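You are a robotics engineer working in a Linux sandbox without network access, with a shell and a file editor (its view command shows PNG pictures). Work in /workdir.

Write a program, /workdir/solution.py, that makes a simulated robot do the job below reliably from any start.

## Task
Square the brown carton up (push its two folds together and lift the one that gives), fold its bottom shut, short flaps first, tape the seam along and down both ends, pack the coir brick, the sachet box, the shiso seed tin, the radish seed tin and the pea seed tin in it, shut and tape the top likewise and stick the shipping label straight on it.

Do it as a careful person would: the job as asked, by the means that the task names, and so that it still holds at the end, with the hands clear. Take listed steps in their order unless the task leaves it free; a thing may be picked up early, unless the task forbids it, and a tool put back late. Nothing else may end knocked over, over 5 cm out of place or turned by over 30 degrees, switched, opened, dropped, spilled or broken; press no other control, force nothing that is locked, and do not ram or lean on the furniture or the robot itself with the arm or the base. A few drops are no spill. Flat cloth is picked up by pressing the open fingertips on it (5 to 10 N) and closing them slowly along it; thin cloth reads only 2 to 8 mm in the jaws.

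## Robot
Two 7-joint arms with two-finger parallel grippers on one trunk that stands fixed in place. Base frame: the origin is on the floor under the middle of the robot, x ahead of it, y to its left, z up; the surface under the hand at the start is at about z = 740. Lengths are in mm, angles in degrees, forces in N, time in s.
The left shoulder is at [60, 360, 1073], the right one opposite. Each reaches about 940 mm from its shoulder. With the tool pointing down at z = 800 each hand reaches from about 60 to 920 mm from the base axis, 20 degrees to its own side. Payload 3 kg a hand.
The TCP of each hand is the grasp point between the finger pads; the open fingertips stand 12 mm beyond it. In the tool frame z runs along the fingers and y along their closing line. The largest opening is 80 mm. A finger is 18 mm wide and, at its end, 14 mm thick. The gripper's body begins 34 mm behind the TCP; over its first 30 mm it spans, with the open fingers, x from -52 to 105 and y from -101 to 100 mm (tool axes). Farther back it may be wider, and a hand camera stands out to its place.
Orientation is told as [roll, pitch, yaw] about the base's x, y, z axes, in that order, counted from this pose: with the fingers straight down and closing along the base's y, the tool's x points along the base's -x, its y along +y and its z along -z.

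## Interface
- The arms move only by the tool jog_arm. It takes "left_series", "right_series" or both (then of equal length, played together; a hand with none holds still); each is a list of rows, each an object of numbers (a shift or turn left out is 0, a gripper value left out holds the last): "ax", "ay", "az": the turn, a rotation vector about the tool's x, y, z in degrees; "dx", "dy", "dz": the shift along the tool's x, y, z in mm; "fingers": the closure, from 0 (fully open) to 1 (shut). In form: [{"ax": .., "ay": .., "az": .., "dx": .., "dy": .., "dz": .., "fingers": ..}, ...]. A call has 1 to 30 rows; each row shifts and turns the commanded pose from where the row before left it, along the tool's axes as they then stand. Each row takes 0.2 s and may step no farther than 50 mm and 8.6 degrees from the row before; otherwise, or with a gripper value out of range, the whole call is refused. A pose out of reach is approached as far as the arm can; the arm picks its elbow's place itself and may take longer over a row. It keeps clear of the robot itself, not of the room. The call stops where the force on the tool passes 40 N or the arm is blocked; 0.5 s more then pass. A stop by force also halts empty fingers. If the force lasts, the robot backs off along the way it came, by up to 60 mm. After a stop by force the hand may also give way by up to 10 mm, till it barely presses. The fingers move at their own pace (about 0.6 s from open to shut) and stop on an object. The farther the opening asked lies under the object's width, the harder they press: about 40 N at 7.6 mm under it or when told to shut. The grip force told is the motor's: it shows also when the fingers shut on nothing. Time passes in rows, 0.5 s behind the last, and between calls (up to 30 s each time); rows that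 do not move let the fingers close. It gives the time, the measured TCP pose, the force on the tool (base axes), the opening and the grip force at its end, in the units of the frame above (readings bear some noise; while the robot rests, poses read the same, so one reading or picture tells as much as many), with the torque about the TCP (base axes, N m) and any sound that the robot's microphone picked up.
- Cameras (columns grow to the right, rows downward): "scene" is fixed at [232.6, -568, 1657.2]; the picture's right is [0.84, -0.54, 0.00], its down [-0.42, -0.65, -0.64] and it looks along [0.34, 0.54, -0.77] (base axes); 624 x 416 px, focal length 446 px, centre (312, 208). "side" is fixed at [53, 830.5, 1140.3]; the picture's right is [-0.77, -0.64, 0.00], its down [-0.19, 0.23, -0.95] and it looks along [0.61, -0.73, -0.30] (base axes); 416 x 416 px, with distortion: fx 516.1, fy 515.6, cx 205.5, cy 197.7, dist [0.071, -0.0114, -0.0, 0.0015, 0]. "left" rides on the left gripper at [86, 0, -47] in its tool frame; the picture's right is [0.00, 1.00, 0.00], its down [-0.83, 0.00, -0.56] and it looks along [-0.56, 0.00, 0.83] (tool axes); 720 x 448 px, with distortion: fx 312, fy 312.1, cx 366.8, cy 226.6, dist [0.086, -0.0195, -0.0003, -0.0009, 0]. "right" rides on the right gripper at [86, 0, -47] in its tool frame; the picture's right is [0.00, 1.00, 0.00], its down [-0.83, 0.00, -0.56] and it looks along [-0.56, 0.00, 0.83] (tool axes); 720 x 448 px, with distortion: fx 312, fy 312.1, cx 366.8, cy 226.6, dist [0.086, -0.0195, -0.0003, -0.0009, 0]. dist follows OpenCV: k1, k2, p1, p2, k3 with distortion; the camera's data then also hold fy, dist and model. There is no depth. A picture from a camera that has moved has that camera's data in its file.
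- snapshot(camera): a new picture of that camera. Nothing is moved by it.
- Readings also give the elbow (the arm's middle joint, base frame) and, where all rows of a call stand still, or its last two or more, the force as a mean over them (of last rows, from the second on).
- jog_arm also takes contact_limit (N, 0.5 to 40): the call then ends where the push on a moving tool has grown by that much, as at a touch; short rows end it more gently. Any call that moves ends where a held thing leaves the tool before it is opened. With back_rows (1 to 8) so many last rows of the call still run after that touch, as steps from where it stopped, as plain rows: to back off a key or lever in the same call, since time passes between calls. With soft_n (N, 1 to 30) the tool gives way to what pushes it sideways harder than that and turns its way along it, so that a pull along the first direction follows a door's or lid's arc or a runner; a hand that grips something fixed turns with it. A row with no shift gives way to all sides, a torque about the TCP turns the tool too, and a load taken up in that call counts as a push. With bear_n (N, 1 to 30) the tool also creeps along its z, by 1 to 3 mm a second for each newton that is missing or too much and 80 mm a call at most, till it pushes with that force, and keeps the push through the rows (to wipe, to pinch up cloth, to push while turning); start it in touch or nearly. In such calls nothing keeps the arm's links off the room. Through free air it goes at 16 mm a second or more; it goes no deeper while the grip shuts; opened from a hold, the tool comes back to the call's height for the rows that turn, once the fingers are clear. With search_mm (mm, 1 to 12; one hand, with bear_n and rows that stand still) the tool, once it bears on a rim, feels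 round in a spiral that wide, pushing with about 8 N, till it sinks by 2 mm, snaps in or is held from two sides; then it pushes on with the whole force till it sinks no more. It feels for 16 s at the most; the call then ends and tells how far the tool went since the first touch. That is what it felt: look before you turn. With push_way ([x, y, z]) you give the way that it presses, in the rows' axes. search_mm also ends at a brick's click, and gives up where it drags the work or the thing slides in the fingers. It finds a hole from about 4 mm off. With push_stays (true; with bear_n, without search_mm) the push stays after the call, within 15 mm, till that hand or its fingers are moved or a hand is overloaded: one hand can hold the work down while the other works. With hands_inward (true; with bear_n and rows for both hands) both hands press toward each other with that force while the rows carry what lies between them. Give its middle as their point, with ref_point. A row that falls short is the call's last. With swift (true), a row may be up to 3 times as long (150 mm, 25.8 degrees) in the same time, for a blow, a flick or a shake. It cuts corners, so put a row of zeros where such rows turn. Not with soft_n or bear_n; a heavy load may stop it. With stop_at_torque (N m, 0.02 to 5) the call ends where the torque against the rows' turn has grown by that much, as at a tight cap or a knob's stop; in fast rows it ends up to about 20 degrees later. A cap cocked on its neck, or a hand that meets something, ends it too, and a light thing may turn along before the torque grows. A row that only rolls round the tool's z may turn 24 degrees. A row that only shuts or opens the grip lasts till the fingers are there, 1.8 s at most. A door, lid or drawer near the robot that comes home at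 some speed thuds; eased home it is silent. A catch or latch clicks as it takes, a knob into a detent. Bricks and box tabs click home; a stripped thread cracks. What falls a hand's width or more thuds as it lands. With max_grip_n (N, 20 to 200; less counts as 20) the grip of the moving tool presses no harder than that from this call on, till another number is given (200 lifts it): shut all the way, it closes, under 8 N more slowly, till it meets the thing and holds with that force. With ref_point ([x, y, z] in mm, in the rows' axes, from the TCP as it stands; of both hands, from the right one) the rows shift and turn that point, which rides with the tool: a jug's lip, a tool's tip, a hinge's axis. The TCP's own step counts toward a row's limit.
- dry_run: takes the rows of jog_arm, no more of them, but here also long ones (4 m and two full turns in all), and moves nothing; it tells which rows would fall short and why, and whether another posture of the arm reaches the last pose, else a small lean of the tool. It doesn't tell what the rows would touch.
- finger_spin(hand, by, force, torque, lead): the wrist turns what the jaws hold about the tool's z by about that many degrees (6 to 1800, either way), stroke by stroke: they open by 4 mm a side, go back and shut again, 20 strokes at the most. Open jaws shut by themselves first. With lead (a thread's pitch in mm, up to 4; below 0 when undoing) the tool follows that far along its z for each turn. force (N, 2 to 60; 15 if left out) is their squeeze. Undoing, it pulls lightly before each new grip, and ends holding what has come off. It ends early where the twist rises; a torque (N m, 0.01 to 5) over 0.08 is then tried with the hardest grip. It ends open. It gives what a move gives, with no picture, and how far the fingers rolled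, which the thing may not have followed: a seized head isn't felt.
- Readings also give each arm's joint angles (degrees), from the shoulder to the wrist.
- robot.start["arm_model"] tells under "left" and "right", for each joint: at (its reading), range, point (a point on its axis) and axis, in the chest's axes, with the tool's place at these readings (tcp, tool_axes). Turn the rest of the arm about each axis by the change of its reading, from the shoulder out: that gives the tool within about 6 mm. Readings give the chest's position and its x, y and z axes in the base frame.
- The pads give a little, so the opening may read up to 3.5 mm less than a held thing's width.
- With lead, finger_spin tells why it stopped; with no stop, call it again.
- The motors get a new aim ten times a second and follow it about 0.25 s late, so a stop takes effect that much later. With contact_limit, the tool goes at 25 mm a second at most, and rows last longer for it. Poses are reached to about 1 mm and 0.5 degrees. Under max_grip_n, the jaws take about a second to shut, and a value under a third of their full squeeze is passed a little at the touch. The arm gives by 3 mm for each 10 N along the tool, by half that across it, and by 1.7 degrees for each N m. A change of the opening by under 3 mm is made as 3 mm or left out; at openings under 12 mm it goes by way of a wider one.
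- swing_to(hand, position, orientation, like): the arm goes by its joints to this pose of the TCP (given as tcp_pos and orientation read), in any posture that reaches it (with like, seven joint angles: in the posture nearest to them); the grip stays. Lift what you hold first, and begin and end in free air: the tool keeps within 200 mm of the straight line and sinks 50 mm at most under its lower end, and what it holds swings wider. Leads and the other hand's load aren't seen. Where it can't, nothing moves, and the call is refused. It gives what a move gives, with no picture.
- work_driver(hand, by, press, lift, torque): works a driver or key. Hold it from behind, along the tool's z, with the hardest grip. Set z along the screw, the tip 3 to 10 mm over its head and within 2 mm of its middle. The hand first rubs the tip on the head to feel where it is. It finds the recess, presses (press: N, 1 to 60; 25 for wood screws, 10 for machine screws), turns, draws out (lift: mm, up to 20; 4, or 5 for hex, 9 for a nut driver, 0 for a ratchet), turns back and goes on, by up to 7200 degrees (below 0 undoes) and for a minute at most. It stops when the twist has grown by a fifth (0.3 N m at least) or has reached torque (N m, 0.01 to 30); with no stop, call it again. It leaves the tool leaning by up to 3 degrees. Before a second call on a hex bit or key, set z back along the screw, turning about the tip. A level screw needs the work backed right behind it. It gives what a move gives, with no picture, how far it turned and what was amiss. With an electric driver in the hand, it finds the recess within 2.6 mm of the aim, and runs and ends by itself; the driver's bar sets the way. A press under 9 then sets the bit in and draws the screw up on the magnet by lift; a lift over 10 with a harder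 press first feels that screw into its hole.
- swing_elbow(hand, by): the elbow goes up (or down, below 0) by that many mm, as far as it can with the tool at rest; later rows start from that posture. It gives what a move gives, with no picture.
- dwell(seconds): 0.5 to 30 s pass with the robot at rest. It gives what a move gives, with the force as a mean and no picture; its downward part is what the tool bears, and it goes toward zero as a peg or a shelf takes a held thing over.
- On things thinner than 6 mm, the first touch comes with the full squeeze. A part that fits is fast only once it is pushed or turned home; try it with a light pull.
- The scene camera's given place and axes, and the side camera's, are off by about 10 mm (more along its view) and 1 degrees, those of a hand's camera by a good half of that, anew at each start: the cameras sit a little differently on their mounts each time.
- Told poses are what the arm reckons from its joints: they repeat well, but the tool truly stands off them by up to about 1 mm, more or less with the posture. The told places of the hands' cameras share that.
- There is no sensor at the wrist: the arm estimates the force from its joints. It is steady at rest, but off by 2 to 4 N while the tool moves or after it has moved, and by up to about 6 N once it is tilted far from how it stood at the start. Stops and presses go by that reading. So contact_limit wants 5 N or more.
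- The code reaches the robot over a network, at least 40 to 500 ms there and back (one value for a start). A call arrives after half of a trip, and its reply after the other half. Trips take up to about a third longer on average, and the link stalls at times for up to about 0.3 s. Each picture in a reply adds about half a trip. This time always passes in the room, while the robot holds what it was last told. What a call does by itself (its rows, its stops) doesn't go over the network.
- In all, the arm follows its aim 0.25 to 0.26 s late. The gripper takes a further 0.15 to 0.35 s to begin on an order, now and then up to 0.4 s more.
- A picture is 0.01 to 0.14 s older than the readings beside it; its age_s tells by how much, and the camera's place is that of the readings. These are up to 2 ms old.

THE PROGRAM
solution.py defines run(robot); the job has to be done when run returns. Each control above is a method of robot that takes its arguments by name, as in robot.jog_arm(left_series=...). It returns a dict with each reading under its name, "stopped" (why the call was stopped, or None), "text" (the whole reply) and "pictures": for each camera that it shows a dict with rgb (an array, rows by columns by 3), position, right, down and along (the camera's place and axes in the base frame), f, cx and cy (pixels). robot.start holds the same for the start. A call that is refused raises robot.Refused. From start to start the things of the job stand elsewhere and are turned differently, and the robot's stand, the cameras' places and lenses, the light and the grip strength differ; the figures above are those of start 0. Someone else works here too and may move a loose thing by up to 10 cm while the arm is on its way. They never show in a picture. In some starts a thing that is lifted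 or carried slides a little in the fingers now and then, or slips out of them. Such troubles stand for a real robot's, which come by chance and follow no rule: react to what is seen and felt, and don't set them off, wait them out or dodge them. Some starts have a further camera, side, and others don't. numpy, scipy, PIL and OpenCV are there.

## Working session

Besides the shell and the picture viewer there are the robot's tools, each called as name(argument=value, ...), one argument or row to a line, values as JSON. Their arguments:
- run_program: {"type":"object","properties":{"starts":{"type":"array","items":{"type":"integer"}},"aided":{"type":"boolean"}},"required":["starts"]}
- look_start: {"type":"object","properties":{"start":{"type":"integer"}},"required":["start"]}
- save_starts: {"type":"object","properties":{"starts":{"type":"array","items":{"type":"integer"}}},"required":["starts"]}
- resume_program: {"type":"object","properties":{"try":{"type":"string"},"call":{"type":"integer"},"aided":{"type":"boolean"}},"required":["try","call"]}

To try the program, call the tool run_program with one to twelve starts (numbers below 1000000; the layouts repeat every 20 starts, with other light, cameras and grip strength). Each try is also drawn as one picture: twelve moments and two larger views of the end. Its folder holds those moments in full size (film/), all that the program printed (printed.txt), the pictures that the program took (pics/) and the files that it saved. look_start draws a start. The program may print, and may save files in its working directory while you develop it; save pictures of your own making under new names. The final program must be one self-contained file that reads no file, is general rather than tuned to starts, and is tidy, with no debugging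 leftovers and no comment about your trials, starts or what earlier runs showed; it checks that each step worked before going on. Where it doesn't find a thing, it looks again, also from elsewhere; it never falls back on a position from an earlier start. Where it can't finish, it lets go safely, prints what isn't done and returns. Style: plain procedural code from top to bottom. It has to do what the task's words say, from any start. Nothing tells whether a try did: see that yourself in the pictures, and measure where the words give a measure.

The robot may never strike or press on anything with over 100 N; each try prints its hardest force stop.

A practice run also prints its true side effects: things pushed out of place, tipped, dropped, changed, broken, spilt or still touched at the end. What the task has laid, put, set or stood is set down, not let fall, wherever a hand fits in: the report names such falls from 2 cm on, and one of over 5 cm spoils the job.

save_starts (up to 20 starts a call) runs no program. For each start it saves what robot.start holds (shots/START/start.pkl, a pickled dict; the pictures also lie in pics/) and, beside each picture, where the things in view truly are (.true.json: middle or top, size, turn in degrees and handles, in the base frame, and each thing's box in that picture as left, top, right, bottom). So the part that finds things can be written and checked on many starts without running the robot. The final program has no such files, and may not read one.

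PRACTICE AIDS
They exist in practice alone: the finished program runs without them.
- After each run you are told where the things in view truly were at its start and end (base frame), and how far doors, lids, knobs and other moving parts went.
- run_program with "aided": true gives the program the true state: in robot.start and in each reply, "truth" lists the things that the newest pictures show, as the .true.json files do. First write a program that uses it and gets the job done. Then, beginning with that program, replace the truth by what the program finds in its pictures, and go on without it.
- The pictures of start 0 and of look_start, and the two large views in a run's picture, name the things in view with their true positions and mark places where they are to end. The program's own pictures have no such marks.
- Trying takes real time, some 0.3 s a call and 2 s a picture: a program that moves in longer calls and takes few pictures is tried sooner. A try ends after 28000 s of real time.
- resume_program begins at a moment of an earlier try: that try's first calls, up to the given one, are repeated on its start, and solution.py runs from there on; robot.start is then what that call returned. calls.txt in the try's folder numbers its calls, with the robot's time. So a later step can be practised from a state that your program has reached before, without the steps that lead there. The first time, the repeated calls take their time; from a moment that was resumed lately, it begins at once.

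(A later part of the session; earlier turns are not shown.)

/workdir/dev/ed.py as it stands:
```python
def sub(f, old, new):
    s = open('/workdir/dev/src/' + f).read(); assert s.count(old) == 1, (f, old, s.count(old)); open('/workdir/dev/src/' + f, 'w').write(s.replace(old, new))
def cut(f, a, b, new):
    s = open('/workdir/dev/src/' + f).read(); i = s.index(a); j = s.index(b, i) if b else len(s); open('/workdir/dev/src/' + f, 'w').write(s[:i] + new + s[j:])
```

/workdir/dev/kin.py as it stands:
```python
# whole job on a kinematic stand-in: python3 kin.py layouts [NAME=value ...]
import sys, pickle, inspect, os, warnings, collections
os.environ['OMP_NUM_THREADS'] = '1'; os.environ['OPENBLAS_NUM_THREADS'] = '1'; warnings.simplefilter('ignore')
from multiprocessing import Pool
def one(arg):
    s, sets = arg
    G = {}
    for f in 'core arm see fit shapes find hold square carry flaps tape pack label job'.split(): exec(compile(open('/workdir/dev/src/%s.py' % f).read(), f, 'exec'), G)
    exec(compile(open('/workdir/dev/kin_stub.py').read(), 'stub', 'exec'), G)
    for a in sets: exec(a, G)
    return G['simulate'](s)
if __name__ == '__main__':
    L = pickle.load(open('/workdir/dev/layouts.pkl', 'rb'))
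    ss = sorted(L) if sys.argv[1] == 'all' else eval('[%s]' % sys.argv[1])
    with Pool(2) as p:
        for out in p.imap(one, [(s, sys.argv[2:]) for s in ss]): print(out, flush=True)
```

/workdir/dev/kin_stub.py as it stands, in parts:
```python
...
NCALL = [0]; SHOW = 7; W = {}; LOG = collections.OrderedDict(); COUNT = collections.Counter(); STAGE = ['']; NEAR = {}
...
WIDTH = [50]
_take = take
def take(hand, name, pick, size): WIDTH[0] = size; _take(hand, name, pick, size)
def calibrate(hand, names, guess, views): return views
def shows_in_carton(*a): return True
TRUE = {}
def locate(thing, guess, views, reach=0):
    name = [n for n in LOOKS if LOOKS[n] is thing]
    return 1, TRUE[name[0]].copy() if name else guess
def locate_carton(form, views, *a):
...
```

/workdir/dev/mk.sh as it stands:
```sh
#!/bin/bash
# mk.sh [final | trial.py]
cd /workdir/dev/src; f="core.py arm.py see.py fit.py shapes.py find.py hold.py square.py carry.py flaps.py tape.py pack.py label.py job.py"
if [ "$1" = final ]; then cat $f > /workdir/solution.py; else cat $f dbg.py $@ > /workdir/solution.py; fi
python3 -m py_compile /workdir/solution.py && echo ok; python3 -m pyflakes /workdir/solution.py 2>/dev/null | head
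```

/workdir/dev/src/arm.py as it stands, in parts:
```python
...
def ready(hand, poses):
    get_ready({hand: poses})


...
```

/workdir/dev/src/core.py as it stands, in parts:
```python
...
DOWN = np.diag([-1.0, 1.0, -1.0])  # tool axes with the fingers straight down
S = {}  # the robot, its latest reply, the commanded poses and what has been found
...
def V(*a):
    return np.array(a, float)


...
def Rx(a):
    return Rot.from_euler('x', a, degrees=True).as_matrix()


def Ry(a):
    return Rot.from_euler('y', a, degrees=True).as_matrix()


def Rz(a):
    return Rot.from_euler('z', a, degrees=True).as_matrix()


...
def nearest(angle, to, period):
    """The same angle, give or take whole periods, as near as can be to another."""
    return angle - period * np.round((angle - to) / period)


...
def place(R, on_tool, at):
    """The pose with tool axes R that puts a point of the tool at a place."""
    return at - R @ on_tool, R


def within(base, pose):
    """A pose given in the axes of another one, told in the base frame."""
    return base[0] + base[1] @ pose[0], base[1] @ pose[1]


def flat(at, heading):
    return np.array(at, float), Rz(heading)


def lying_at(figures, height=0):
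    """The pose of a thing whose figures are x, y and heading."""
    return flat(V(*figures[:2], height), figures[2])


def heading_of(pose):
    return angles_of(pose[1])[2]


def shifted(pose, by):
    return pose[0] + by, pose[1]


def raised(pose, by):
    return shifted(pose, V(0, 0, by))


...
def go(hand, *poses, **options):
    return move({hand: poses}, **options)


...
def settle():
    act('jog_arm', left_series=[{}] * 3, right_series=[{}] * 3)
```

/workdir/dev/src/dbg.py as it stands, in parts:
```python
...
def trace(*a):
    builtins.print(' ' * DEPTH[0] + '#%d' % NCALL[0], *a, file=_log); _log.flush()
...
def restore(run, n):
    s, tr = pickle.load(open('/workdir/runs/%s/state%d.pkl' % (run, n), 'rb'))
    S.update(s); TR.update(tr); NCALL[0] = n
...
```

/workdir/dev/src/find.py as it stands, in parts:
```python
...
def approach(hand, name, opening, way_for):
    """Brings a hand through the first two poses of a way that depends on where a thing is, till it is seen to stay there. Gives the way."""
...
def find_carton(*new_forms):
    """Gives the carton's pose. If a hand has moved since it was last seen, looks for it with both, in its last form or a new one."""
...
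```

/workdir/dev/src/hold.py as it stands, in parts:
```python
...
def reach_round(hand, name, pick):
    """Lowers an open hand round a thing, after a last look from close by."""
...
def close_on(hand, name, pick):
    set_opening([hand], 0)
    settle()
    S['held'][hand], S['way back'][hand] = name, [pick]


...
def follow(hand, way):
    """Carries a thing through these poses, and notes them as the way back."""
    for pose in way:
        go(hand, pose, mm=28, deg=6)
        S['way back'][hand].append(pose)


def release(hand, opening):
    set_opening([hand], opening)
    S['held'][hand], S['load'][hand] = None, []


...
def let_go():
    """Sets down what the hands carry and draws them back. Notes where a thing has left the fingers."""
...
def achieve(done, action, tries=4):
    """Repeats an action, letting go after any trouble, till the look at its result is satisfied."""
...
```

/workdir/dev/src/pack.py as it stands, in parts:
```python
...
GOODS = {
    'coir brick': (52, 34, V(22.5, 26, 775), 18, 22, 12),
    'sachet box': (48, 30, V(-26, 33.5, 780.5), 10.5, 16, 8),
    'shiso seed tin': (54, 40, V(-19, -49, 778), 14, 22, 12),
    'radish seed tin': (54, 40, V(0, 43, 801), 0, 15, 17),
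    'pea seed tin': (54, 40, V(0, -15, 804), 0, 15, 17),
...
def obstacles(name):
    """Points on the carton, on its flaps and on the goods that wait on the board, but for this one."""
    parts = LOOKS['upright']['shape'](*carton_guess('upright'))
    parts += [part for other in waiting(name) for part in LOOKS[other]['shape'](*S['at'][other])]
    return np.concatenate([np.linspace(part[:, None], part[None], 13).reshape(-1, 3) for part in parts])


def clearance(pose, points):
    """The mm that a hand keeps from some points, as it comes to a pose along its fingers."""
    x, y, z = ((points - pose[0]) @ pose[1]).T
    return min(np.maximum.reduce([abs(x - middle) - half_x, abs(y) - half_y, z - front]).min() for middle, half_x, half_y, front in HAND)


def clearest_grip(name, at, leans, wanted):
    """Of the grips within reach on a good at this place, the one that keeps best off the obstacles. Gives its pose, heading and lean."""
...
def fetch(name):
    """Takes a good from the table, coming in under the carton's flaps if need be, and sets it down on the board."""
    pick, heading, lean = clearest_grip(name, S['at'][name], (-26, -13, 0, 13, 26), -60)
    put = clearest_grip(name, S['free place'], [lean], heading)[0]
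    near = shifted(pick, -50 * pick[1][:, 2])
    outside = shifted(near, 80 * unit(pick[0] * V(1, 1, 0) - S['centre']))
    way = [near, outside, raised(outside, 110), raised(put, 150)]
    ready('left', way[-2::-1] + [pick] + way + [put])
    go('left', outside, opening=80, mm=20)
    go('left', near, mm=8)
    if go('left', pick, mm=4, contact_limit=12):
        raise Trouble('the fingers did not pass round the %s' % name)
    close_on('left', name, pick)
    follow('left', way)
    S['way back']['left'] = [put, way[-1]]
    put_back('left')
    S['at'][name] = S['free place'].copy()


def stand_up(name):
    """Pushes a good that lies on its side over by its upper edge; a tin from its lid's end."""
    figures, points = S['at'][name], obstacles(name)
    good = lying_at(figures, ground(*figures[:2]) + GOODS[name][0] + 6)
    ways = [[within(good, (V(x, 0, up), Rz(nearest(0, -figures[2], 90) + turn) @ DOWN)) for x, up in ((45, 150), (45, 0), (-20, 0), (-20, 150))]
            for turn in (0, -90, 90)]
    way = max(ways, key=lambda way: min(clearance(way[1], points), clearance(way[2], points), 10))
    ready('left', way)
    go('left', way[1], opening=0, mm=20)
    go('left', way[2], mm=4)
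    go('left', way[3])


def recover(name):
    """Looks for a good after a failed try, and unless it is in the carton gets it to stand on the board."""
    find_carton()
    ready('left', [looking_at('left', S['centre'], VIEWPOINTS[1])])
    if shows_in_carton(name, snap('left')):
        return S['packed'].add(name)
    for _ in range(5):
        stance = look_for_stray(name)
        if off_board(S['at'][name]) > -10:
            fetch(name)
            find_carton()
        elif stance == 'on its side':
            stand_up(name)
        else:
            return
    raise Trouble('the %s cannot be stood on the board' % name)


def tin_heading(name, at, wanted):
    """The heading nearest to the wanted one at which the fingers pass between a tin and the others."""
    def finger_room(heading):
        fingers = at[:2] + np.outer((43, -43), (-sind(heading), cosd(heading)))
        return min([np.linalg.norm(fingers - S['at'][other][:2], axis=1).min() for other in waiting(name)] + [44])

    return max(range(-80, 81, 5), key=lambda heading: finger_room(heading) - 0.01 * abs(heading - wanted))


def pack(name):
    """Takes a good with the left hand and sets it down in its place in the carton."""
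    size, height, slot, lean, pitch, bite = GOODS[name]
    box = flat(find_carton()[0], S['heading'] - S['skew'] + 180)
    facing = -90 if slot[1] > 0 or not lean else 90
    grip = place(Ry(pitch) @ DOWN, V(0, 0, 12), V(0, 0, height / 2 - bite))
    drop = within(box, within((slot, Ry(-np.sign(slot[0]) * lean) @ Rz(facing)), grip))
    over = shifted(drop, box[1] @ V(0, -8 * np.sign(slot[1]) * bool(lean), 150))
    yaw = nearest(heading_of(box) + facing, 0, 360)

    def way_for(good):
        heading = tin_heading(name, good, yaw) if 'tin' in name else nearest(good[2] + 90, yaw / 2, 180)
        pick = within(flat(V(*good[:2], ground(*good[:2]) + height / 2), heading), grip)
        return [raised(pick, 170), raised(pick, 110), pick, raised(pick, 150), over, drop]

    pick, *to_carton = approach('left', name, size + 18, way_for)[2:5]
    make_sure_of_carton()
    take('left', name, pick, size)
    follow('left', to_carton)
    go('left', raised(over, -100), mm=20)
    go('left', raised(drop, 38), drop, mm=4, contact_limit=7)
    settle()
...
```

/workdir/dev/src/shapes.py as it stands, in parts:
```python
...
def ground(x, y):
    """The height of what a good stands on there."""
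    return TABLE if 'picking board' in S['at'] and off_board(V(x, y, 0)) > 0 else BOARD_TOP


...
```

```bash
cd /workdir/dev; python3 - <<'E'
s=open('kin_stub.py').read()
s=s.replace("def take(hand, name, pick, size): WIDTH[0] = size; _take(hand, name, pick, size)","""def take(hand, name, pick, size):
    WIDTH[0] = size
    if name in GOODS:
        w, globals()['waiting'] = waiting, lambda name: []
        c = min(clearance(raised(pick, up), obstacles(name)) for up in (0, 30, 60, 100)); globals()['waiting'] = w
        if c < 25: NEAR[name[:4]] = int(c)
    _take(hand, name, pick, size)""")
open('kin_stub.py','w').write(s)
E
(python3 kin.py all > /tmp/kin.txt 2>&1 &) ; cat > src/t1.py <<'E'
def drop(name, wall, along, z, turn, tilt, push):
    size, height, slot, lean, pitch, bite = GOODS[name]
    box = find_carton()
    def way_for(good):
        heading = tin_heading(name, good, -40) if 'tin' in name else nearest(good[2] + 90, -40, 180)
        pick = place(Rz(heading) @ DOWN, V(0, 0, 12), V(*good[:2], ground(*good[:2]) + height - 14))
        out, side, half = (V(0, 1, 0), V(1, 0, 0), 78.5) if wall == 'long' else (V(-1, 0, 0), V(0, 1, 0), 113.75)
        h = np.degrees(np.arctan2(*(box[1] @ -out)[1::-1]))
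        at = box[0] + box[1] @ (out * (half + 130) + side * along) + V(0, 0, z)
        R = Rz(h + turn) @ Ry(tilt) @ DOWN
        return [raised(pick, 170), raised(pick, 110), pick, raised(pick, 150), (at + V(0, 0, 930 - z), R), (at, R), (at - box[1] @ out * push, R)]
    pick, *way = approach('left', name, size + 18, way_for)[2:]
    reach_round('left', name, pick); close_on('left', name, pick)
    follow('left', way[:-1]); go('left', way[-1], mm=8)
    release('left', 80); settle()
    go('left', way[-2]); go('left', way[-3])
    S['at'][name][:2] = way[-2][0][:2]; S['astray'].add(name)
def trial():
    restore('112_start205', 566); NCALL[0] = 566
    S['free place'] = S['at']['coir brick'].copy(); S['seen at'] = None
    T = {'coir brick': [('long', -60, 770, 0, -25, 65), ('end', 70, 800, -40, -10, 30)],
         'sachet box': [('long', -70, 880, 40, -20, 20)],
         'shiso seed tin': [('long', -50, 780, 0, -25, 80), ('long', -110, 900, 30, -50, 40)],
         'radish seed tin': [('long', -100, 900, 30, 45, 10), ('end', 80, 880, -30, -60, 30)],
         'pea seed tin': [('long', -60, 830, 0, -55, 55)]}
    for name in T:
        for t in T[name]:
            trace('DROP', name, t)
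            try:
                drop(name, *t)
            except Trouble: let_go()
            for k in range(3):
                try: recover(name); break
                except Trouble: let_go()
            if name in S['packed']: break
        achieve(lambda: name in S['packed'], lambda: pack(name))
E
./mk.sh t1.py
```

```text
ok
```

resume_program(
  try="112_start205",
  call=566,
  aided=true,
)

```text
start 205: the program ran to its end; ended at 2290 s after 965 calls; force stops 0; side effects: sachet box was let fall 2 cm into its place; picture: runs/119_start205/film.png
truly, at the start (base frame, mm): brown carton middle [425.0, 116.0, 742.0], turned -59.0 degrees; coir brick middle [422.0, 396.0, 763.0], turned 77.0 degrees; brown carton inside top [387.0, 93.0, 818.0], turned -59.0 degrees; sachet box middle [557.0, 358.0, 761.0], turned 70.0 degrees; shiso seed tin middle [604.0, 443.0, 766.0], turned 66.0 degrees; radish seed tin middle [515.0, 468.0, 766.0], turned 76.0 degrees; pea seed tin middle [427.0, 492.0, 766.0], turned 86.0 degrees; shipping label middle [483.0, -409.0, 815.0], turned -91.0 degrees; picking board middle [502.0, 421.0, 743.0], turned 74.0 degrees; brown carton back top flap middle [579.0, 34.0, 751.0], turned to 0.0 degrees (shut 90.0, open 0.0); brown carton right top flap middle [594.0, 2.0, 744.0], turned to -0.0 degrees (shut 90.0, open 0.0); brown carton back wall middle [503.0, -12.0, 751.0], turned to 178.0 degrees (shut 90.0, open 0.0); brown carton back bottom flap middle [427.0, -58.0, 751.0], turned to 0.0 degrees (shut 90.0, open 0.0); brown carton right bottom flap middle [449.0, -86.0, 744.0], turned to -0.0 degrees (shut 90.0, open 0.0); brown carton front top flap middle [501.0, 162.0, 742.0], turned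 to 0.0 degrees (shut 90.0, open 0.0); carton leaflet middle [862.0, -174.0, 873.0], turned -90.0 degrees
truly, at the end (base frame, mm): brown carton middle [428.0, -52.0, 792.0], turned 137.0 degrees; coir brick middle [444.0, 4.0, 763.0], turned 138.0 degrees; brown carton inside top [480.0, 4.0, 748.0], turned 137.0 degrees; sachet box middle [478.0, -37.0, 761.0], turned -42.0 degrees; shiso seed tin middle [527.0, 26.0, 766.0], turned 96.0 degrees; radish seed tin middle [451.0, -27.0, 798.0], turned 14.0 degrees; pea seed tin middle [487.0, 15.0, 803.0], turned 5.0 degrees; shipping label middle [483.0, -409.0, 815.0], turned -91.0 degrees; brown carton back top flap middle [551.0, 86.0, 864.0], turned to -56.0 degrees (shut 90.0, open 0.0); brown carton front top flap middle [404.0, -78.0, 858.0], turned to -67.3 degrees (shut 90.0, open 0.0); brown carton back wall middle [529.0, 63.0, 792.0], turned to 91.6 degrees (shut 90.0, open 0.0); brown carton right top flap middle [369.0, 105.0, 851.0], turned to -71.3 degrees (shut 90.0, open 0.0); brown carton left top flap middle [588.0, -94.0, 851.0], turned to -71.8 degrees (shut 90.0, open 0.0); brown carton right wall middle [397.0, 81.0, 792.0], turned to 88.4 degrees (shut 90.0, open 0.0); brown carton left wall middle [561.0, -70.0, 792.0], turned to 88.4 degrees (shut 90.0, open 0.0); brown carton back bottom flap middle [504.0, 35.0, 742.0], turned to 90.0 degrees (shut 90.0, open 0.0)
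truly, parts that move: brown carton back top flap turns from 90 (shut) to 0 (open) degrees: 0 at the start, -117 to 1.5 on the way, -56 at the end; brown carton right top flap turns from 90 (shut) to 0 (open) degrees: -0 at the start, -126.6 to 0.1 on the way, -71.3 at the end; brown carton back wall turns from 90 (shut) to 0 (open) degrees: 178 at the start, 45 to 178 on the way, 91.6 at the end; brown carton back bottom flap turns from 90 (shut) to 0 (open) degrees: 0 at the start, -90.2 to 90.3 on the way, 90 at the end; brown carton right bottom flap turns from 90 (shut) to 0 (open) degrees: -0 at the start, -0 to 151.8 on the way, 89.7 at the end; brown carton front top flap turns from 90 (shut) to 0 (open) degrees: 0 at the start, -118.6 to 1.5 on the way, -67.3 at the end; brown carton left top flap turns from 90 (shut) to 0 (open) degrees: 0 at the start, -126 to 0 on the way, -71.8 at the end; brown carton left wall turns from 90 (shut) to 0 (open) degrees: 2 at the start, 2 to 135 on the way, 88.4 at the end
```

```bash
cd /workdir/runs; d=$(ls -d 119_*); grep -vE "found|close look|MOVED (coir|sachet|shiso|radish|pea)|in carton False|carton upright|recover" $d/log.txt | cut -c1-170 | head -100; cut -c1-210 /tmp/kin.txt
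```

```text
#566 DROP coir brick ('long', -60, 770, 0, -25, 65)
 #618 stray upright [564.3 195.7 131.8] q 0.72 true {'centre': [564.0, 196.0, 757.0], 'yaw': -49.0, 'tilt': 0} local [-59.2 142.3   0. ]
 #618 fetch coir brick t=996
  #618 grip (np.float64(221.82009570257134), -26) clear 5
  #618 grip (np.float64(-12.283775397853944), -26) clear 6
 #659 stray upright [422.4 395.9  77.9] q 0.42 true {'centre': [422.0, 396.0, 763.0], 'yaw': 78.0, 'tilt': 0} local [-303.8  184.5    0. ]
#659 DROP coir brick ('end', 70, 800, -40, -10, 30)
#687 MOVED brown carton [437.0, -6.0, 792.0] 132.0 -> [443.0, -17.0, 792.0] 131.0 90
 #717 stray upright [399.5 247.5   2.5] q 0.40 true {'centre': [399.0, 248.0, 757.0], 'yaw': 2.0, 'tilt': 0} local [-224.2   66.5    0. ]
 #717 fetch coir brick t=1140
  #717 grip (np.float64(-87.46336880130384), -26) clear 28
  #717 grip (np.float64(-12.283775397853944), -26) clear 6
 #757 stray upright [421.3 395.8  78.1] q 0.42 true {'centre': [421.0, 396.0, 763.0], 'yaw': 78.0, 'tilt': 0} local [-319.9  181.7    0. ]
#757 pack coir brick t=1199
 #791 in carton True [('coir', [24.0, 28.0, 763.0], 6)]
#791 DROP sachet box ('long', -70, 880, 40, -20, 20)
#814 ['heard: thud']
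 #840 stray upright [588.1 202.4 171.8] q 0.64 true {'centre': [588.0, 202.0, 755.0], 'yaw': -9.0, 'tilt': 0} local [-56.5 188.    0. ]
 #840 fetch sachet box t=1314
  #840 grip (np.float64(261.76945537207257), -26) clear 11
  #840 grip (np.float64(167.71622460214604), -26) clear 17
 #878 stray upright [427.2 393.6  78. ] q 0.48 true {'centre': [427.0, 394.0, 761.0], 'yaw': -102.0, 'tilt': 0} local [-305.7  205.9    0. ]
#878 pack sachet box t=1374
 #912 in carton True [('coir', [26.0, 28.0, 763.0], 6), ('sach', [-26.0, 37.0, 761.0], 7)]
#912 DROP shiso seed tin ('long', -50, 780, 0, -25, 80)
 #963 stray upright [546.2 150.5  -0.6] q 2.01 true {'centre': [546.0, 151.0, 760.0], 'yaw': -31.0, 'tilt': 0} local [-46.8 127.7   0. ]
 #963 fetch shiso seed tin t=1488
  #963 grip (-135, -26) clear -8
  #963 grip (105, -26) clear 25
  #968 MOVED brown carton [434.0, -28.0, 792.0] 134.0 -> [428.0, -40.0, 792.0] 135.0 90
 #1002 stray upright [422.5 396.5  77.5] q 1.40 true {'centre': [422.0, 396.0, 766.0], 'yaw': -150.0, 'tilt': 0} local [-311.3  227.8    0. ]
#1002 DROP shiso seed tin ('long', -110, 900, 30, -50, 40)
#1027 MOVED brown carton [428.0, -41.0, 792.0] 135.0 -> [426.0, -53.0, 792.0] 136.0 90
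 #1055 stray upturned [565.6 267.1  79.4] q 1.17 true {'centre': [566.0, 267.0, 760.0], 'yaw': 150.0, 'tilt': 180} local [-115.6  251.5    0. ]
 #1055 fetch shiso seed tin t=1622
  #1055 grip (-75, 0) clear 31
  #1055 grip (-75, 0) clear 21
 #1094 stray upturned [423.9 395.1  76.7] q 1.09 true {'centre': [424.0, 395.0, 766.0], 'yaw': 150.0, 'tilt': 180} local [-306.5  247.6    0. ]
#1094 pack shiso seed tin t=1681
#1128 DROP radish seed tin ('long', -100, 900, 30, 45, 10)
#1151 ['heard: thud']
 #1179 stray upright [550.  268.   -0.3] q 2.28 true {'centre': [549.0, 267.0, 760.0], 'yaw': 14.0, 'tilt': 0} local [-124.5  241.2    0. ]
 #1179 fetch radish seed tin t=1790
  #1179 grip (-60, 0) clear 22
  #1179 grip (-60, 0) clear 32
 #1217 stray upright [423.  395.5  77.7] q 1.74 true {'centre': [423.0, 396.0, 766.0], 'yaw': 14.0, 'tilt': 0} local [-303.9  249.9    0. ]
#1217 DROP radish seed tin ('end', 80, 880, -30, -60, 30)
#1227 tight left -1/3
#1242 ['left hand out of reach, approached as far as the arm can: row 8 (row 8: joint 3, 4 at its end (1 is at the shoulder); short by 9.0 mm and 3.0 degrees)']
#1242 let_go t=1883
 #1243 ['left hand out of reach, approached as far as the arm can: row 2 (row 2: joint 3, 4 at its end (1 is at the shoulder); short by 11.0 mm and 0.0 degrees)']
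 #1273 stray upright [422.9 395.   76.4] q 1.81 true {'centre': [423.0, 395.0, 766.0], 'yaw': 14.0, 'tilt': 0} local [-303.7  249.7    0. ]
#1273 pack radish seed tin t=1924
 #1309 in carton True [('coir', [25.0, 24.0, 763.0], 6), ('sach', [-28.0, 33.0, 761.0], 6), ('shis', [-22.0, -46.0, 766.0], 174), ('radi', [-1.0, 43.0, 798.0], 5)]
#1309 DROP pea seed tin ('long', -60, 830, 0, -55, 55)
 #1361 stray on its side [540.4 162.4  49.3] q 1.26 true {'centre': [539.0, 162.0, 767.0], 'yaw': -41.0, 'tilt': 88} local [-60.1 156.9   0. ]
 #1361 fetch pea seed tin t=2043
  #1361 grip (-135, -26) clear 13
  #1361 grip (-135, -26) clear 118
 #1403 stray on its side [422.7 394.8  48.2] q 0.83 true {'centre': [422.0, 395.0, 773.0], 'yaw': -42.0, 'tilt': 88} local [-303.6  249.2    0. ]
 #1403 stand_up pea seed tin t=2107
 #1422 stray on its side [396.6 364.5  49.9] q 0.96 true {'centre': [396.0, 365.0, 772.0], 'yaw': -38.0, 'tilt': 88} local [-302.4  209.2    0. ]
 #1422 stand_up pea seed tin t=2136
  #1428 ["left hand out of reach, approached as far as the arm can: row 1 (row 1: the arm would meet the robot's body; short by 21.0 mm and 0.0 degrees)"]
  #1428 TROUBLE a hand fell short of its aim [('stand_up', 1450), ('go', 189), ('move', 179)] L [384.7 350.4 823.4] [-0.6 -0.5  0.2] R [ 458.9 -224.  1075. ] [-1.1 -0.2  
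#1429 let_go t=2151
 #1430 ["left hand out of reach, approached as far as the arm can: row 1 (row 1: the arm would meet the robot's body; short by 12.0 mm and 0.0 degrees)"]
 #1431 ["left hand out of reach, approached as far as the arm can: row 1 (row 1: the arm would meet the robot's body; short by 14.0 mm and 0.0 degrees)"]
 #1456 stray upright [368.8 299.5  50.1] q 1.69 true {'centre': [369.0, 300.0, 760.0], 'yaw': 6.0, 'tilt': 0} local [-279.4  142.2    0. ]
 #1456 fetch pea seed tin t=2183
  #1456 grip (-60, 0) clear 59
  #1456 grip (-60, 0) clear 116
 #1495 stray upright [422.3 396.5  77.9] q 1.48 true {'centre': [422.0, 396.0, 766.0], 'yaw': 6.0, 'tilt': 0} local [-305.6  249.4    0. ]
#1495 pack pea seed tin t=2240
 #1531 in carton True [('coir', [25.0, 25.0, 763.0], 6), ('sach', [-28.0, 33.0, 761.0], 6), ('shis', [-23.0, -47.0, 766.0], 175), ('radi', [-1.0, 43.0, 798.0], 5), ('pea 
#1531 END t=2290 cpu 100
0 L[ 639 -457] G[ 574 -287    9] {} spot [550 -15] sw [29, 13]: 2/roll_tape/r 2AA[5, 8][149, -473]
1 L[ 512 -456] G[ 544 -280   10] {'drag': [-15.0, 20.0, -10.0]} spot [527  12] sw [55, 44]: 2/roll_tape/r -2AA[5, 8][139, -450], 6/roll_tape/r 5q6, 7/stick_lab/l 3q1
2 L[ 523 -452] G[ 500 -290   13] {'drag': [-12.0, 16.0, -8.0], 'pea ': 4} spot [538  -2] sw [52, 54]: 6/roll_tape/r 6q6
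3 L[ 662 -518] G[ 651 -331   13] {'drag': [-6.0, 8.0, -4.0]} spot [562 -51] sw [38, 30]: 6/roll_tape/r -1AA[5, 8][93, -512]
4 L[ 533 -408] G[ 468 -244   12] {} spot [548  28] sw [37, 57]: 6/roll_tape/r 7q6, 7/stick_lab/l 5q1
5 L[ 483 -409] G[ 498 -236   11] {'drag': [-15.0, 20.0, -10.0], 'sach': 21} spot [498  56] sw [49, 56]: 
6 L[ 648 -407] G[ 630 -236    8] {'drag': [-6.0, 8.0, -4.0]} spot [550  44] sw [31, 26]: 6/roll_tape/r 6q6
7 L[ 472 -400] G[ 455 -250   10] {'drag': [-12.0, 16.0, -8.0]} spot [487  38] sw [47, 65]: 6/reach_rou/r 5q5, 6/close_on/r 5q5, 6/take/r 5q5, 6/put_back/r 4q5, 6/release/r 4q5
8 L[ 622 -500] G[ 605 -350   10] {'drag': [-12.0, 16.0, -8.0]} spot [550 -62] sw [28, 24]: 6/roll_tape/r -0AA[5, 8][91, -511]
9 L[ 522 -550] G[ 505 -400   10] {'drag': [-12.0, 16.0, -8.0]} spot [ 537 -112] sw [41, 45]: 
10 L[ 700 -362] G[ 620 -154   10] {} spot [600 118] sw [39, 19]: 
11 L[ 660 -506] G[ 607 -323   13] {} spot [560 -51] sw [35, 16]: 6/roll_tape/r 1AA[5, 8][111, -499]
12 L[ 622 -550] G[ 591 -386    9] {'drag': [-6.0, 8.0, -4.0]} spot [ 550 -106] sw [30, 24]: 6/roll_tape/r 2AA[5, 8][76, -551]
13 L[ 487 -461] G[ 455 -300   10] {'drag': [-6.0, 8.0, -4.0], 'sach': 20} spot [502 -20] sw [38, 58]: 6/roll_tape/r -5AA[5, 8][83, -473]
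14 L[ 672 -456] G[ 598 -289   10] {} spot [572 -17] sw [23, 24]: 2/roll_tape/r 1AA[5, 8][137, -479], 6/roll_tape/r -2AA[5, 8][115, -473]
15 L[ 621 -471] G[ 550 -280   13] {} spot [550  -8] sw [30, 21]: 
16 L[ 622 -400] G[ 605 -250   10] {'drag': [-12.0, 16.0, -8.0], 'sach': 22} spot [550  38] sw [27, 26]: 6/follow/r 7q2, 6/roll_tape/r 4q2, 6/feel_for/r 7q2, 7/stick_lab/l 7q1
17 L[ 551 -453] G[ 490 -287    9] {'pea ': 7} spot [550 -15] sw [42, 36]: 0/look_roun/l 7q4, 2/roll_tape/r 5q2, 2/feel_for/r 7q2, 6/follow/r 1q2, 6/roll_tape/r -2q2, 6/feel_for/r 0q2, 6/put_back/r 4q2
18 L[ 621 -508] G[ 601 -327    9] {} spot [550 -55] sw [26, 23]: 6/roll_tape/r 0AA[5, 8][101, -497]
19 L[ 572 -450] G[ 528 -284   14] {'drag': [-3.0, 4.0, -2.0], 'sach': 17} spot [550  -8] sw [34, 14]: 6/roll_tape/r -4AA[5, 8][111, -447]
```

```bash
cd /workdir/dev; sed -n '/^#878 pack/,/^#912/p' ../runs/119_start205/log.txt | cut -c1-200; python3 - <<'E'
from ed import *
cut('pack.py', "def stand_up", "def recover", '''def stand_up(name):
    """Tips a good that lies on its side over its far edge, with fingertips that rise along the arc of its near end."""
    (size, height), figures, points = GOODS[name][:2], S['at'][name], obstacles(name)
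    edge = within(lying_at(figures, ground(*figures[:2])), flat(V(-height / 2, 0, 0), 0))
    arc = [Ry(-angle) @ V(height, 0, size - 12 + angle / 15) for angle in range(-10, 61, 10)]
    tips = [arc[0] + V(6, 0, 150), arc[0] + V(6, 0, 0), *arc, arc[-1] + V(0, 0, 130)]
    turn = nearest(0, -figures[2] - 30, 180)
    ways = [[within(edge, (tip + V(9, 0, 12), Rz(turn + by) @ DOWN)) for tip in tips] for by in (0, 180)]
    way = max(ways, key=lambda way: min(clearance(way[1], points), clearance(way[-2], points), 2))
    ready('left', way)
    go('left', raised(way[1], 40), opening=0, mm=20)
    go('left', *way[1:-1], mm=5)
    go('left', way[-1], mm=20)


''')
cut('pack.py', "def tin_heading", "def pack(name)", "")
sub('pack.py', '''    yaw = nearest(heading_of(box) + facing, 0, 360)

    def way_for(good):
        heading = tin_heading(name, good, yaw) if 'tin' in name else nearest(good[2] + 90, yaw / 2, 180)
        pick = within(flat(V(*good[:2], ground(*good[:2]) + height / 2), heading), grip)
''', '''    yaw, points = nearest(heading_of(box) + facing, 0, 360), obstacles(name)

    def way_for(good):
        headings, wanted = (range(-80, 81, 5), yaw) if 'tin' in name else (nearest(good[2] + V(-90, 90), yaw / 2, 360), yaw / 2)
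        picks = {heading: within(flat(V(*good[:2], ground(*good[:2]) + height / 2), heading), grip) for heading in headings}
        pick = picks[max(picks, key=lambda heading: min(clearance(picks[heading], points), 12) - 0.05 * abs(heading - wanted))]
''')
sub('pack.py', '''    S['free place'] = S['at']['coir brick'].copy()
    for name in GOODS:
''', '''    brick, sachets = S['at']['coir brick'].copy(), S['at']['sachet box'].copy()
    for name in GOODS:
        S['free place'] = (brick + sachets) / 2 if 'tin' in name else brick if name == 'coir brick' else sachets
''')
sub('pack.py', "clearest_grip(name, S['free place']", "clearest_grip(name, S['free place']")
E
cat > src/t1.py <<'E'
def topple(name, at, heading):
    size, height, slot, lean, pitch, bite = GOODS[name]
    def way_for(good):
        h = -30 if 'tin' in name else nearest(good[2] + 90, -40, 180)
        pick = place(Rz(h) @ Ry(-20 * ('tin' in name)) @ DOWN, V(0, 0, 12), V(*good[:2], ground(*good[:2]) + height - 20))
        put = (V(*at, 786), Rz(heading) @ Ry(45) @ DOWN) if 'tin' in name else (V(*at, 838), Rz(heading) @ Rx(72) @ DOWN)
        return [raised(pick, 170), raised(pick, 110), pick, raised(pick, 150), raised(put, 100), put]
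    pick, *way = approach('left', name, size + 18, way_for)[2:]
    reach_round('left', name, pick); close_on('left', name, pick)
    follow('left', way)
    release('left', 80); settle()
    go('left', shifted(way[-1], -30 * way[-1][1][:, 2]), way[-2])
    S['at'][name][:2] = at; S['astray'].add(name)
def trial():
    restore('112_start205', 566); NCALL[0] = 566
    S['seen at'] = None; brick, sachets = S['at']['coir brick'].copy(), S['at']['sachet box'].copy(); mid = (brick + sachets)[:2] / 2
    T = {'coir brick': [(brick[:2] + V(10, 0), -13), (brick[:2] + V(10, 0), -13)],
         'sachet box': [(mid, -13), (mid, 30)],
         'shiso seed tin': [(mid, -13), (mid, -103)],
         'radish seed tin': [(mid, 70)],
         'pea seed tin': [(mid, -150), (mid + V(60, -110), -50)]}
    for name in T:
        S['free place'] = (brick + sachets) / 2 if 'tin' in name else brick if name == 'coir brick' else sachets
        for t in T[name]:
            trace('DROP', name, t)
            try:
                topple(name, *t)
            except Trouble: let_go()
            for k in range(2):
                try: recover(name); break
                except Trouble: let_go()
            if name in S['packed']: break
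        achieve(lambda: name in S['packed'], lambda: pack(name))
E
./mk.sh t1.py
```

```text
#878 pack sachet box t=1374
 #888 carton upright [493.2  31.  -45.7  -1.1 -61.4 -66.7 -70.4 -71.2] true [439.0, -24.0, 792.0] 134.0/90 baT=-62 frT=-67 leT=-72 riT=-71
 #893 found sachet box q 1.04 [427.5 393.1  77.9] err [ 0.5 -0.9 -0.1]
 #898 close look yellow q 1.05 [ 0.3 -0.5  0. ]
 #912 in carton True [('coir', [26.0, 28.0, 763.0], 6), ('sach', [-26.0, 37.0, 761.0], 7)]
#912 DROP shiso seed tin ('long', -50, 780, 0, -25, 80)
ok
```

resume_program(
  try="112_start205",
  call=566,
  aided=true,
)

```text
start 205: the program ran to its end; ended at 1332 s after 302 calls; force stops 0; side effects: sachet box was let fall 5 cm into its place; picture: runs/120_start205/film.png
truly, at the start (base frame, mm): brown carton middle [425.0, 116.0, 742.0], turned -59.0 degrees; coir brick middle [422.0, 396.0, 763.0], turned 77.0 degrees; brown carton inside top [387.0, 93.0, 818.0], turned -59.0 degrees; sachet box middle [557.0, 358.0, 761.0], turned 70.0 degrees; shiso seed tin middle [604.0, 443.0, 766.0], turned 66.0 degrees; radish seed tin middle [515.0, 468.0, 766.0], turned 76.0 degrees; pea seed tin middle [427.0, 492.0, 766.0], turned 86.0 degrees; shipping label middle [483.0, -409.0, 815.0], turned -91.0 degrees; picking board middle [502.0, 421.0, 743.0], turned 74.0 degrees; brown carton back top flap middle [579.0, 34.0, 751.0], turned to 0.0 degrees (shut 90.0, open 0.0); brown carton right top flap middle [594.0, 2.0, 744.0], turned to -0.0 degrees (shut 90.0, open 0.0); brown carton back wall middle [503.0, -12.0, 751.0], turned to 178.0 degrees (shut 90.0, open 0.0); brown carton back bottom flap middle [427.0, -58.0, 751.0], turned to 0.0 degrees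 (shut 90.0, open 0.0); brown carton right bottom flap middle [449.0, -86.0, 744.0], turned to -0.0 degrees (shut 90.0, open 0.0); brown carton front top flap middle [501.0, 162.0, 742.0], turned to 0.0 degrees (shut 90.0, open 0.0); carton leaflet middle [862.0, -174.0, 873.0], turned -90.0 degrees
truly, at the end (base frame, mm): brown carton middle [468.0, -42.0, 792.0], turned 138.0 degrees; coir brick middle [482.0, 16.0, 763.0], turned 138.0 degrees; brown carton inside top [519.0, 16.0, 748.0], turned 138.0 degrees; sachet box middle [495.0, 401.0, 761.0], turned 77.0 degrees; shiso seed tin middle [604.0, 443.0, 766.0], turned 66.0 degrees; radish seed tin middle [515.0, 468.0, 766.0], turned 77.0 degrees; pea seed tin middle [425.0, 494.0, 766.0], turned 86.0 degrees; shipping label middle [483.0, -409.0, 815.0], turned -91.0 degrees; picking board middle [502.0, 421.0, 743.0], turned 74.0 degrees; brown carton front top flap middle [444.0, -68.0, 858.0], turned to -67.4 degrees (shut 90.0, open 0.0); brown carton left top flap middle [629.0, -81.0, 851.0], turned to -71.9 degrees (shut 90.0, open 0.0); red tape gun middle [482.0, -216.0, 769.0], turned -1.0 degrees; brown carton right top flap middle [406.0, 115.0, 851.0], turned to -72.7 degrees (shut 90.0, open 0.0); brown carton back top flap middle [590.0, 102.0, 858.0], turned to -66.4 degrees (shut 90.0, open 0.0); brown carton left wall middle [601.0, -57.0, 792.0], turned to 88.4 degrees (shut 90.0, open 0.0); label feeder middle [516.0, -409.0, 777.0], turned -91.0 degrees
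truly, parts that move: brown carton back top flap turns from 90 (shut) to 0 (open) degrees: 0 at the start, -66.5 to 0 on the way, -66.4 at the end; brown carton right top flap turns from 90 (shut) to 0 (open) degrees: -0 at the start, -118.7 to -0 on the way, -72.7 at the end; brown carton back wall turns from 90 (shut) to 0 (open) degrees: 178 at the start, 91.5 to 178 on the way, 91.6 at the end; brown carton back bottom flap turns from 90 (shut) to 0 (open) degrees: 0 at the start, 0 to 90 on the way, 90 at the end; brown carton right bottom flap turns from 90 (shut) to 0 (open) degrees: -0 at the start, -0 to 89.8 on the way, 89.8 at the end; brown carton front top flap turns from 90 (shut) to 0 (open) degrees: 0 at the start, -67.6 to 0 on the way, -67.4 at the end; brown carton left top flap turns from 90 (shut) to 0 (open) degrees: -72.3 at the start, -72.3 to -71.9 on the way, -71.9 at the end; brown carton right wall turns from 90 (shut) to 0 (open) degrees: 88.5 at the start, 88.4 to 88.5 on the way, 88.4 at the end
```

```bash
cd /workdir/runs; d=$(ls -d 120_*); grep -vE "found|close look|MOVED (coir|sachet|shiso|radish|pea)|in carton False|carton upright|recover" $d/log.txt | sed 's/local.*//' | cut -c1-170 | head -100
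```

```text
#566 DROP coir brick (array([432.6, 395.9]), -13)
 #609 stray upright [438.  420.1  77.1] q 0.40 true {'centre': [438.0, 420.0, 763.0], 'yaw': 77.0, 'tilt': 0} 
#609 DROP coir brick (array([432.6, 395.9]), -13)
 #651 stray upright [438.1 424.2  76.8] q 0.38 true {'centre': [438.0, 424.0, 763.0], 'yaw': 76.0, 'tilt': 0} 
#651 pack coir brick t=1049
 #687 in carton True [('coir', [26.0, 28.0, 763.0], 6)]
#687 DROP sachet box (array([490.3, 377.4]), -13)
#705 MOVED brown carton [449.0, -18.0, 792.0] 134.0 -> [468.0, -42.0, 792.0] 138.0 90
 #733 stray upright [495.4 401.1  77.2] q 0.38 true {'centre': [495.0, 401.0, 761.0], 'yaw': 77.0, 'tilt': 0} 
#733 DROP sachet box (array([490.3, 377.4]), 30)
#745 ["stopped in row 6 (left hand): the force on the tool changed by as much as was asked; the commanded pose now lies on the row's line, as far along as the tool got"]
#745 let_go t=1182
 #774 stray upright [495.5 400.9  77.3] q 0.47 true {'centre': [495.0, 401.0, 761.0], 'yaw': 77.0, 'tilt': 0} 
#774 pack sachet box t=1222
 #797 ["stopped in row 9 (left hand): the force on the tool changed by as much as was asked; the commanded pose now lies on the row's line, as far along as the tool got"]
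 #797 TROUBLE the fingers did not pass round the sachet box [('pack', 1491), ('take', 820), ('reach_round', 809)] L [499.8 399.5 799.9] [-1.2 -1.   3.8] R [ 497.9 -212.  
#798 let_go t=1250
#800 pack sachet box t=1254
 #820 ["stopped in row 9 (left hand): the force on the tool changed by as much as was asked; the commanded pose now lies on the row's line, as far along as the tool got"]
 #820 TROUBLE the fingers did not pass round the sachet box [('pack', 1491), ('take', 820), ('reach_round', 809)] L [499.5 399.3 799.7] [ 0.3 -0.8  2.5] R [ 497.7 -212.3 
#821 let_go t=1276
#823 pack sachet box t=1280
 #842 ["stopped in row 9 (left hand): the force on the tool changed by as much as was asked; the commanded pose now lies on the row's line, as far along as the tool got"]
 #842 TROUBLE the fingers did not pass round the sachet box [('pack', 1491), ('take', 820), ('reach_round', 809)] L [499.6 399.9 800. ] [0.1 0.4 4.1] R [ 497.8 -212.3 107
#843 let_go t=1301
#845 pack sachet box t=1305
 #865 ["stopped in row 9 (left hand): the force on the tool changed by as much as was asked; the commanded pose now lies on the row's line, as far along as the tool got"]
 #865 TROUBLE the fingers did not pass round the sachet box [('pack', 1491), ('take', 820), ('reach_round', 809)] L [499.  399.4 799.7] [-0.5 -0.8  2.5] R [ 497.8 -212.1 
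#866 let_go t=1328
#868 CRASH   File "solution.py", line 1757, in run
    begin(spy); note(robot.start); trial()
                                   ~~~~~^^
  File "solution.py", line 1794, in trial
    achieve(lambda: name in S['packed'], lambda: pack(name))
    ~~~~~~~^^^^^^^^^^^^^^^^^^^^^^^^^^^^^^^^^^^^^^^^^^^^^^^^^
  File "solution.py", line 883, in achieve
    raise Failure(trouble)
<run_path>.Failure: the fingers did not pass round the sachet box

#868 END t=1332 cpu 35
```

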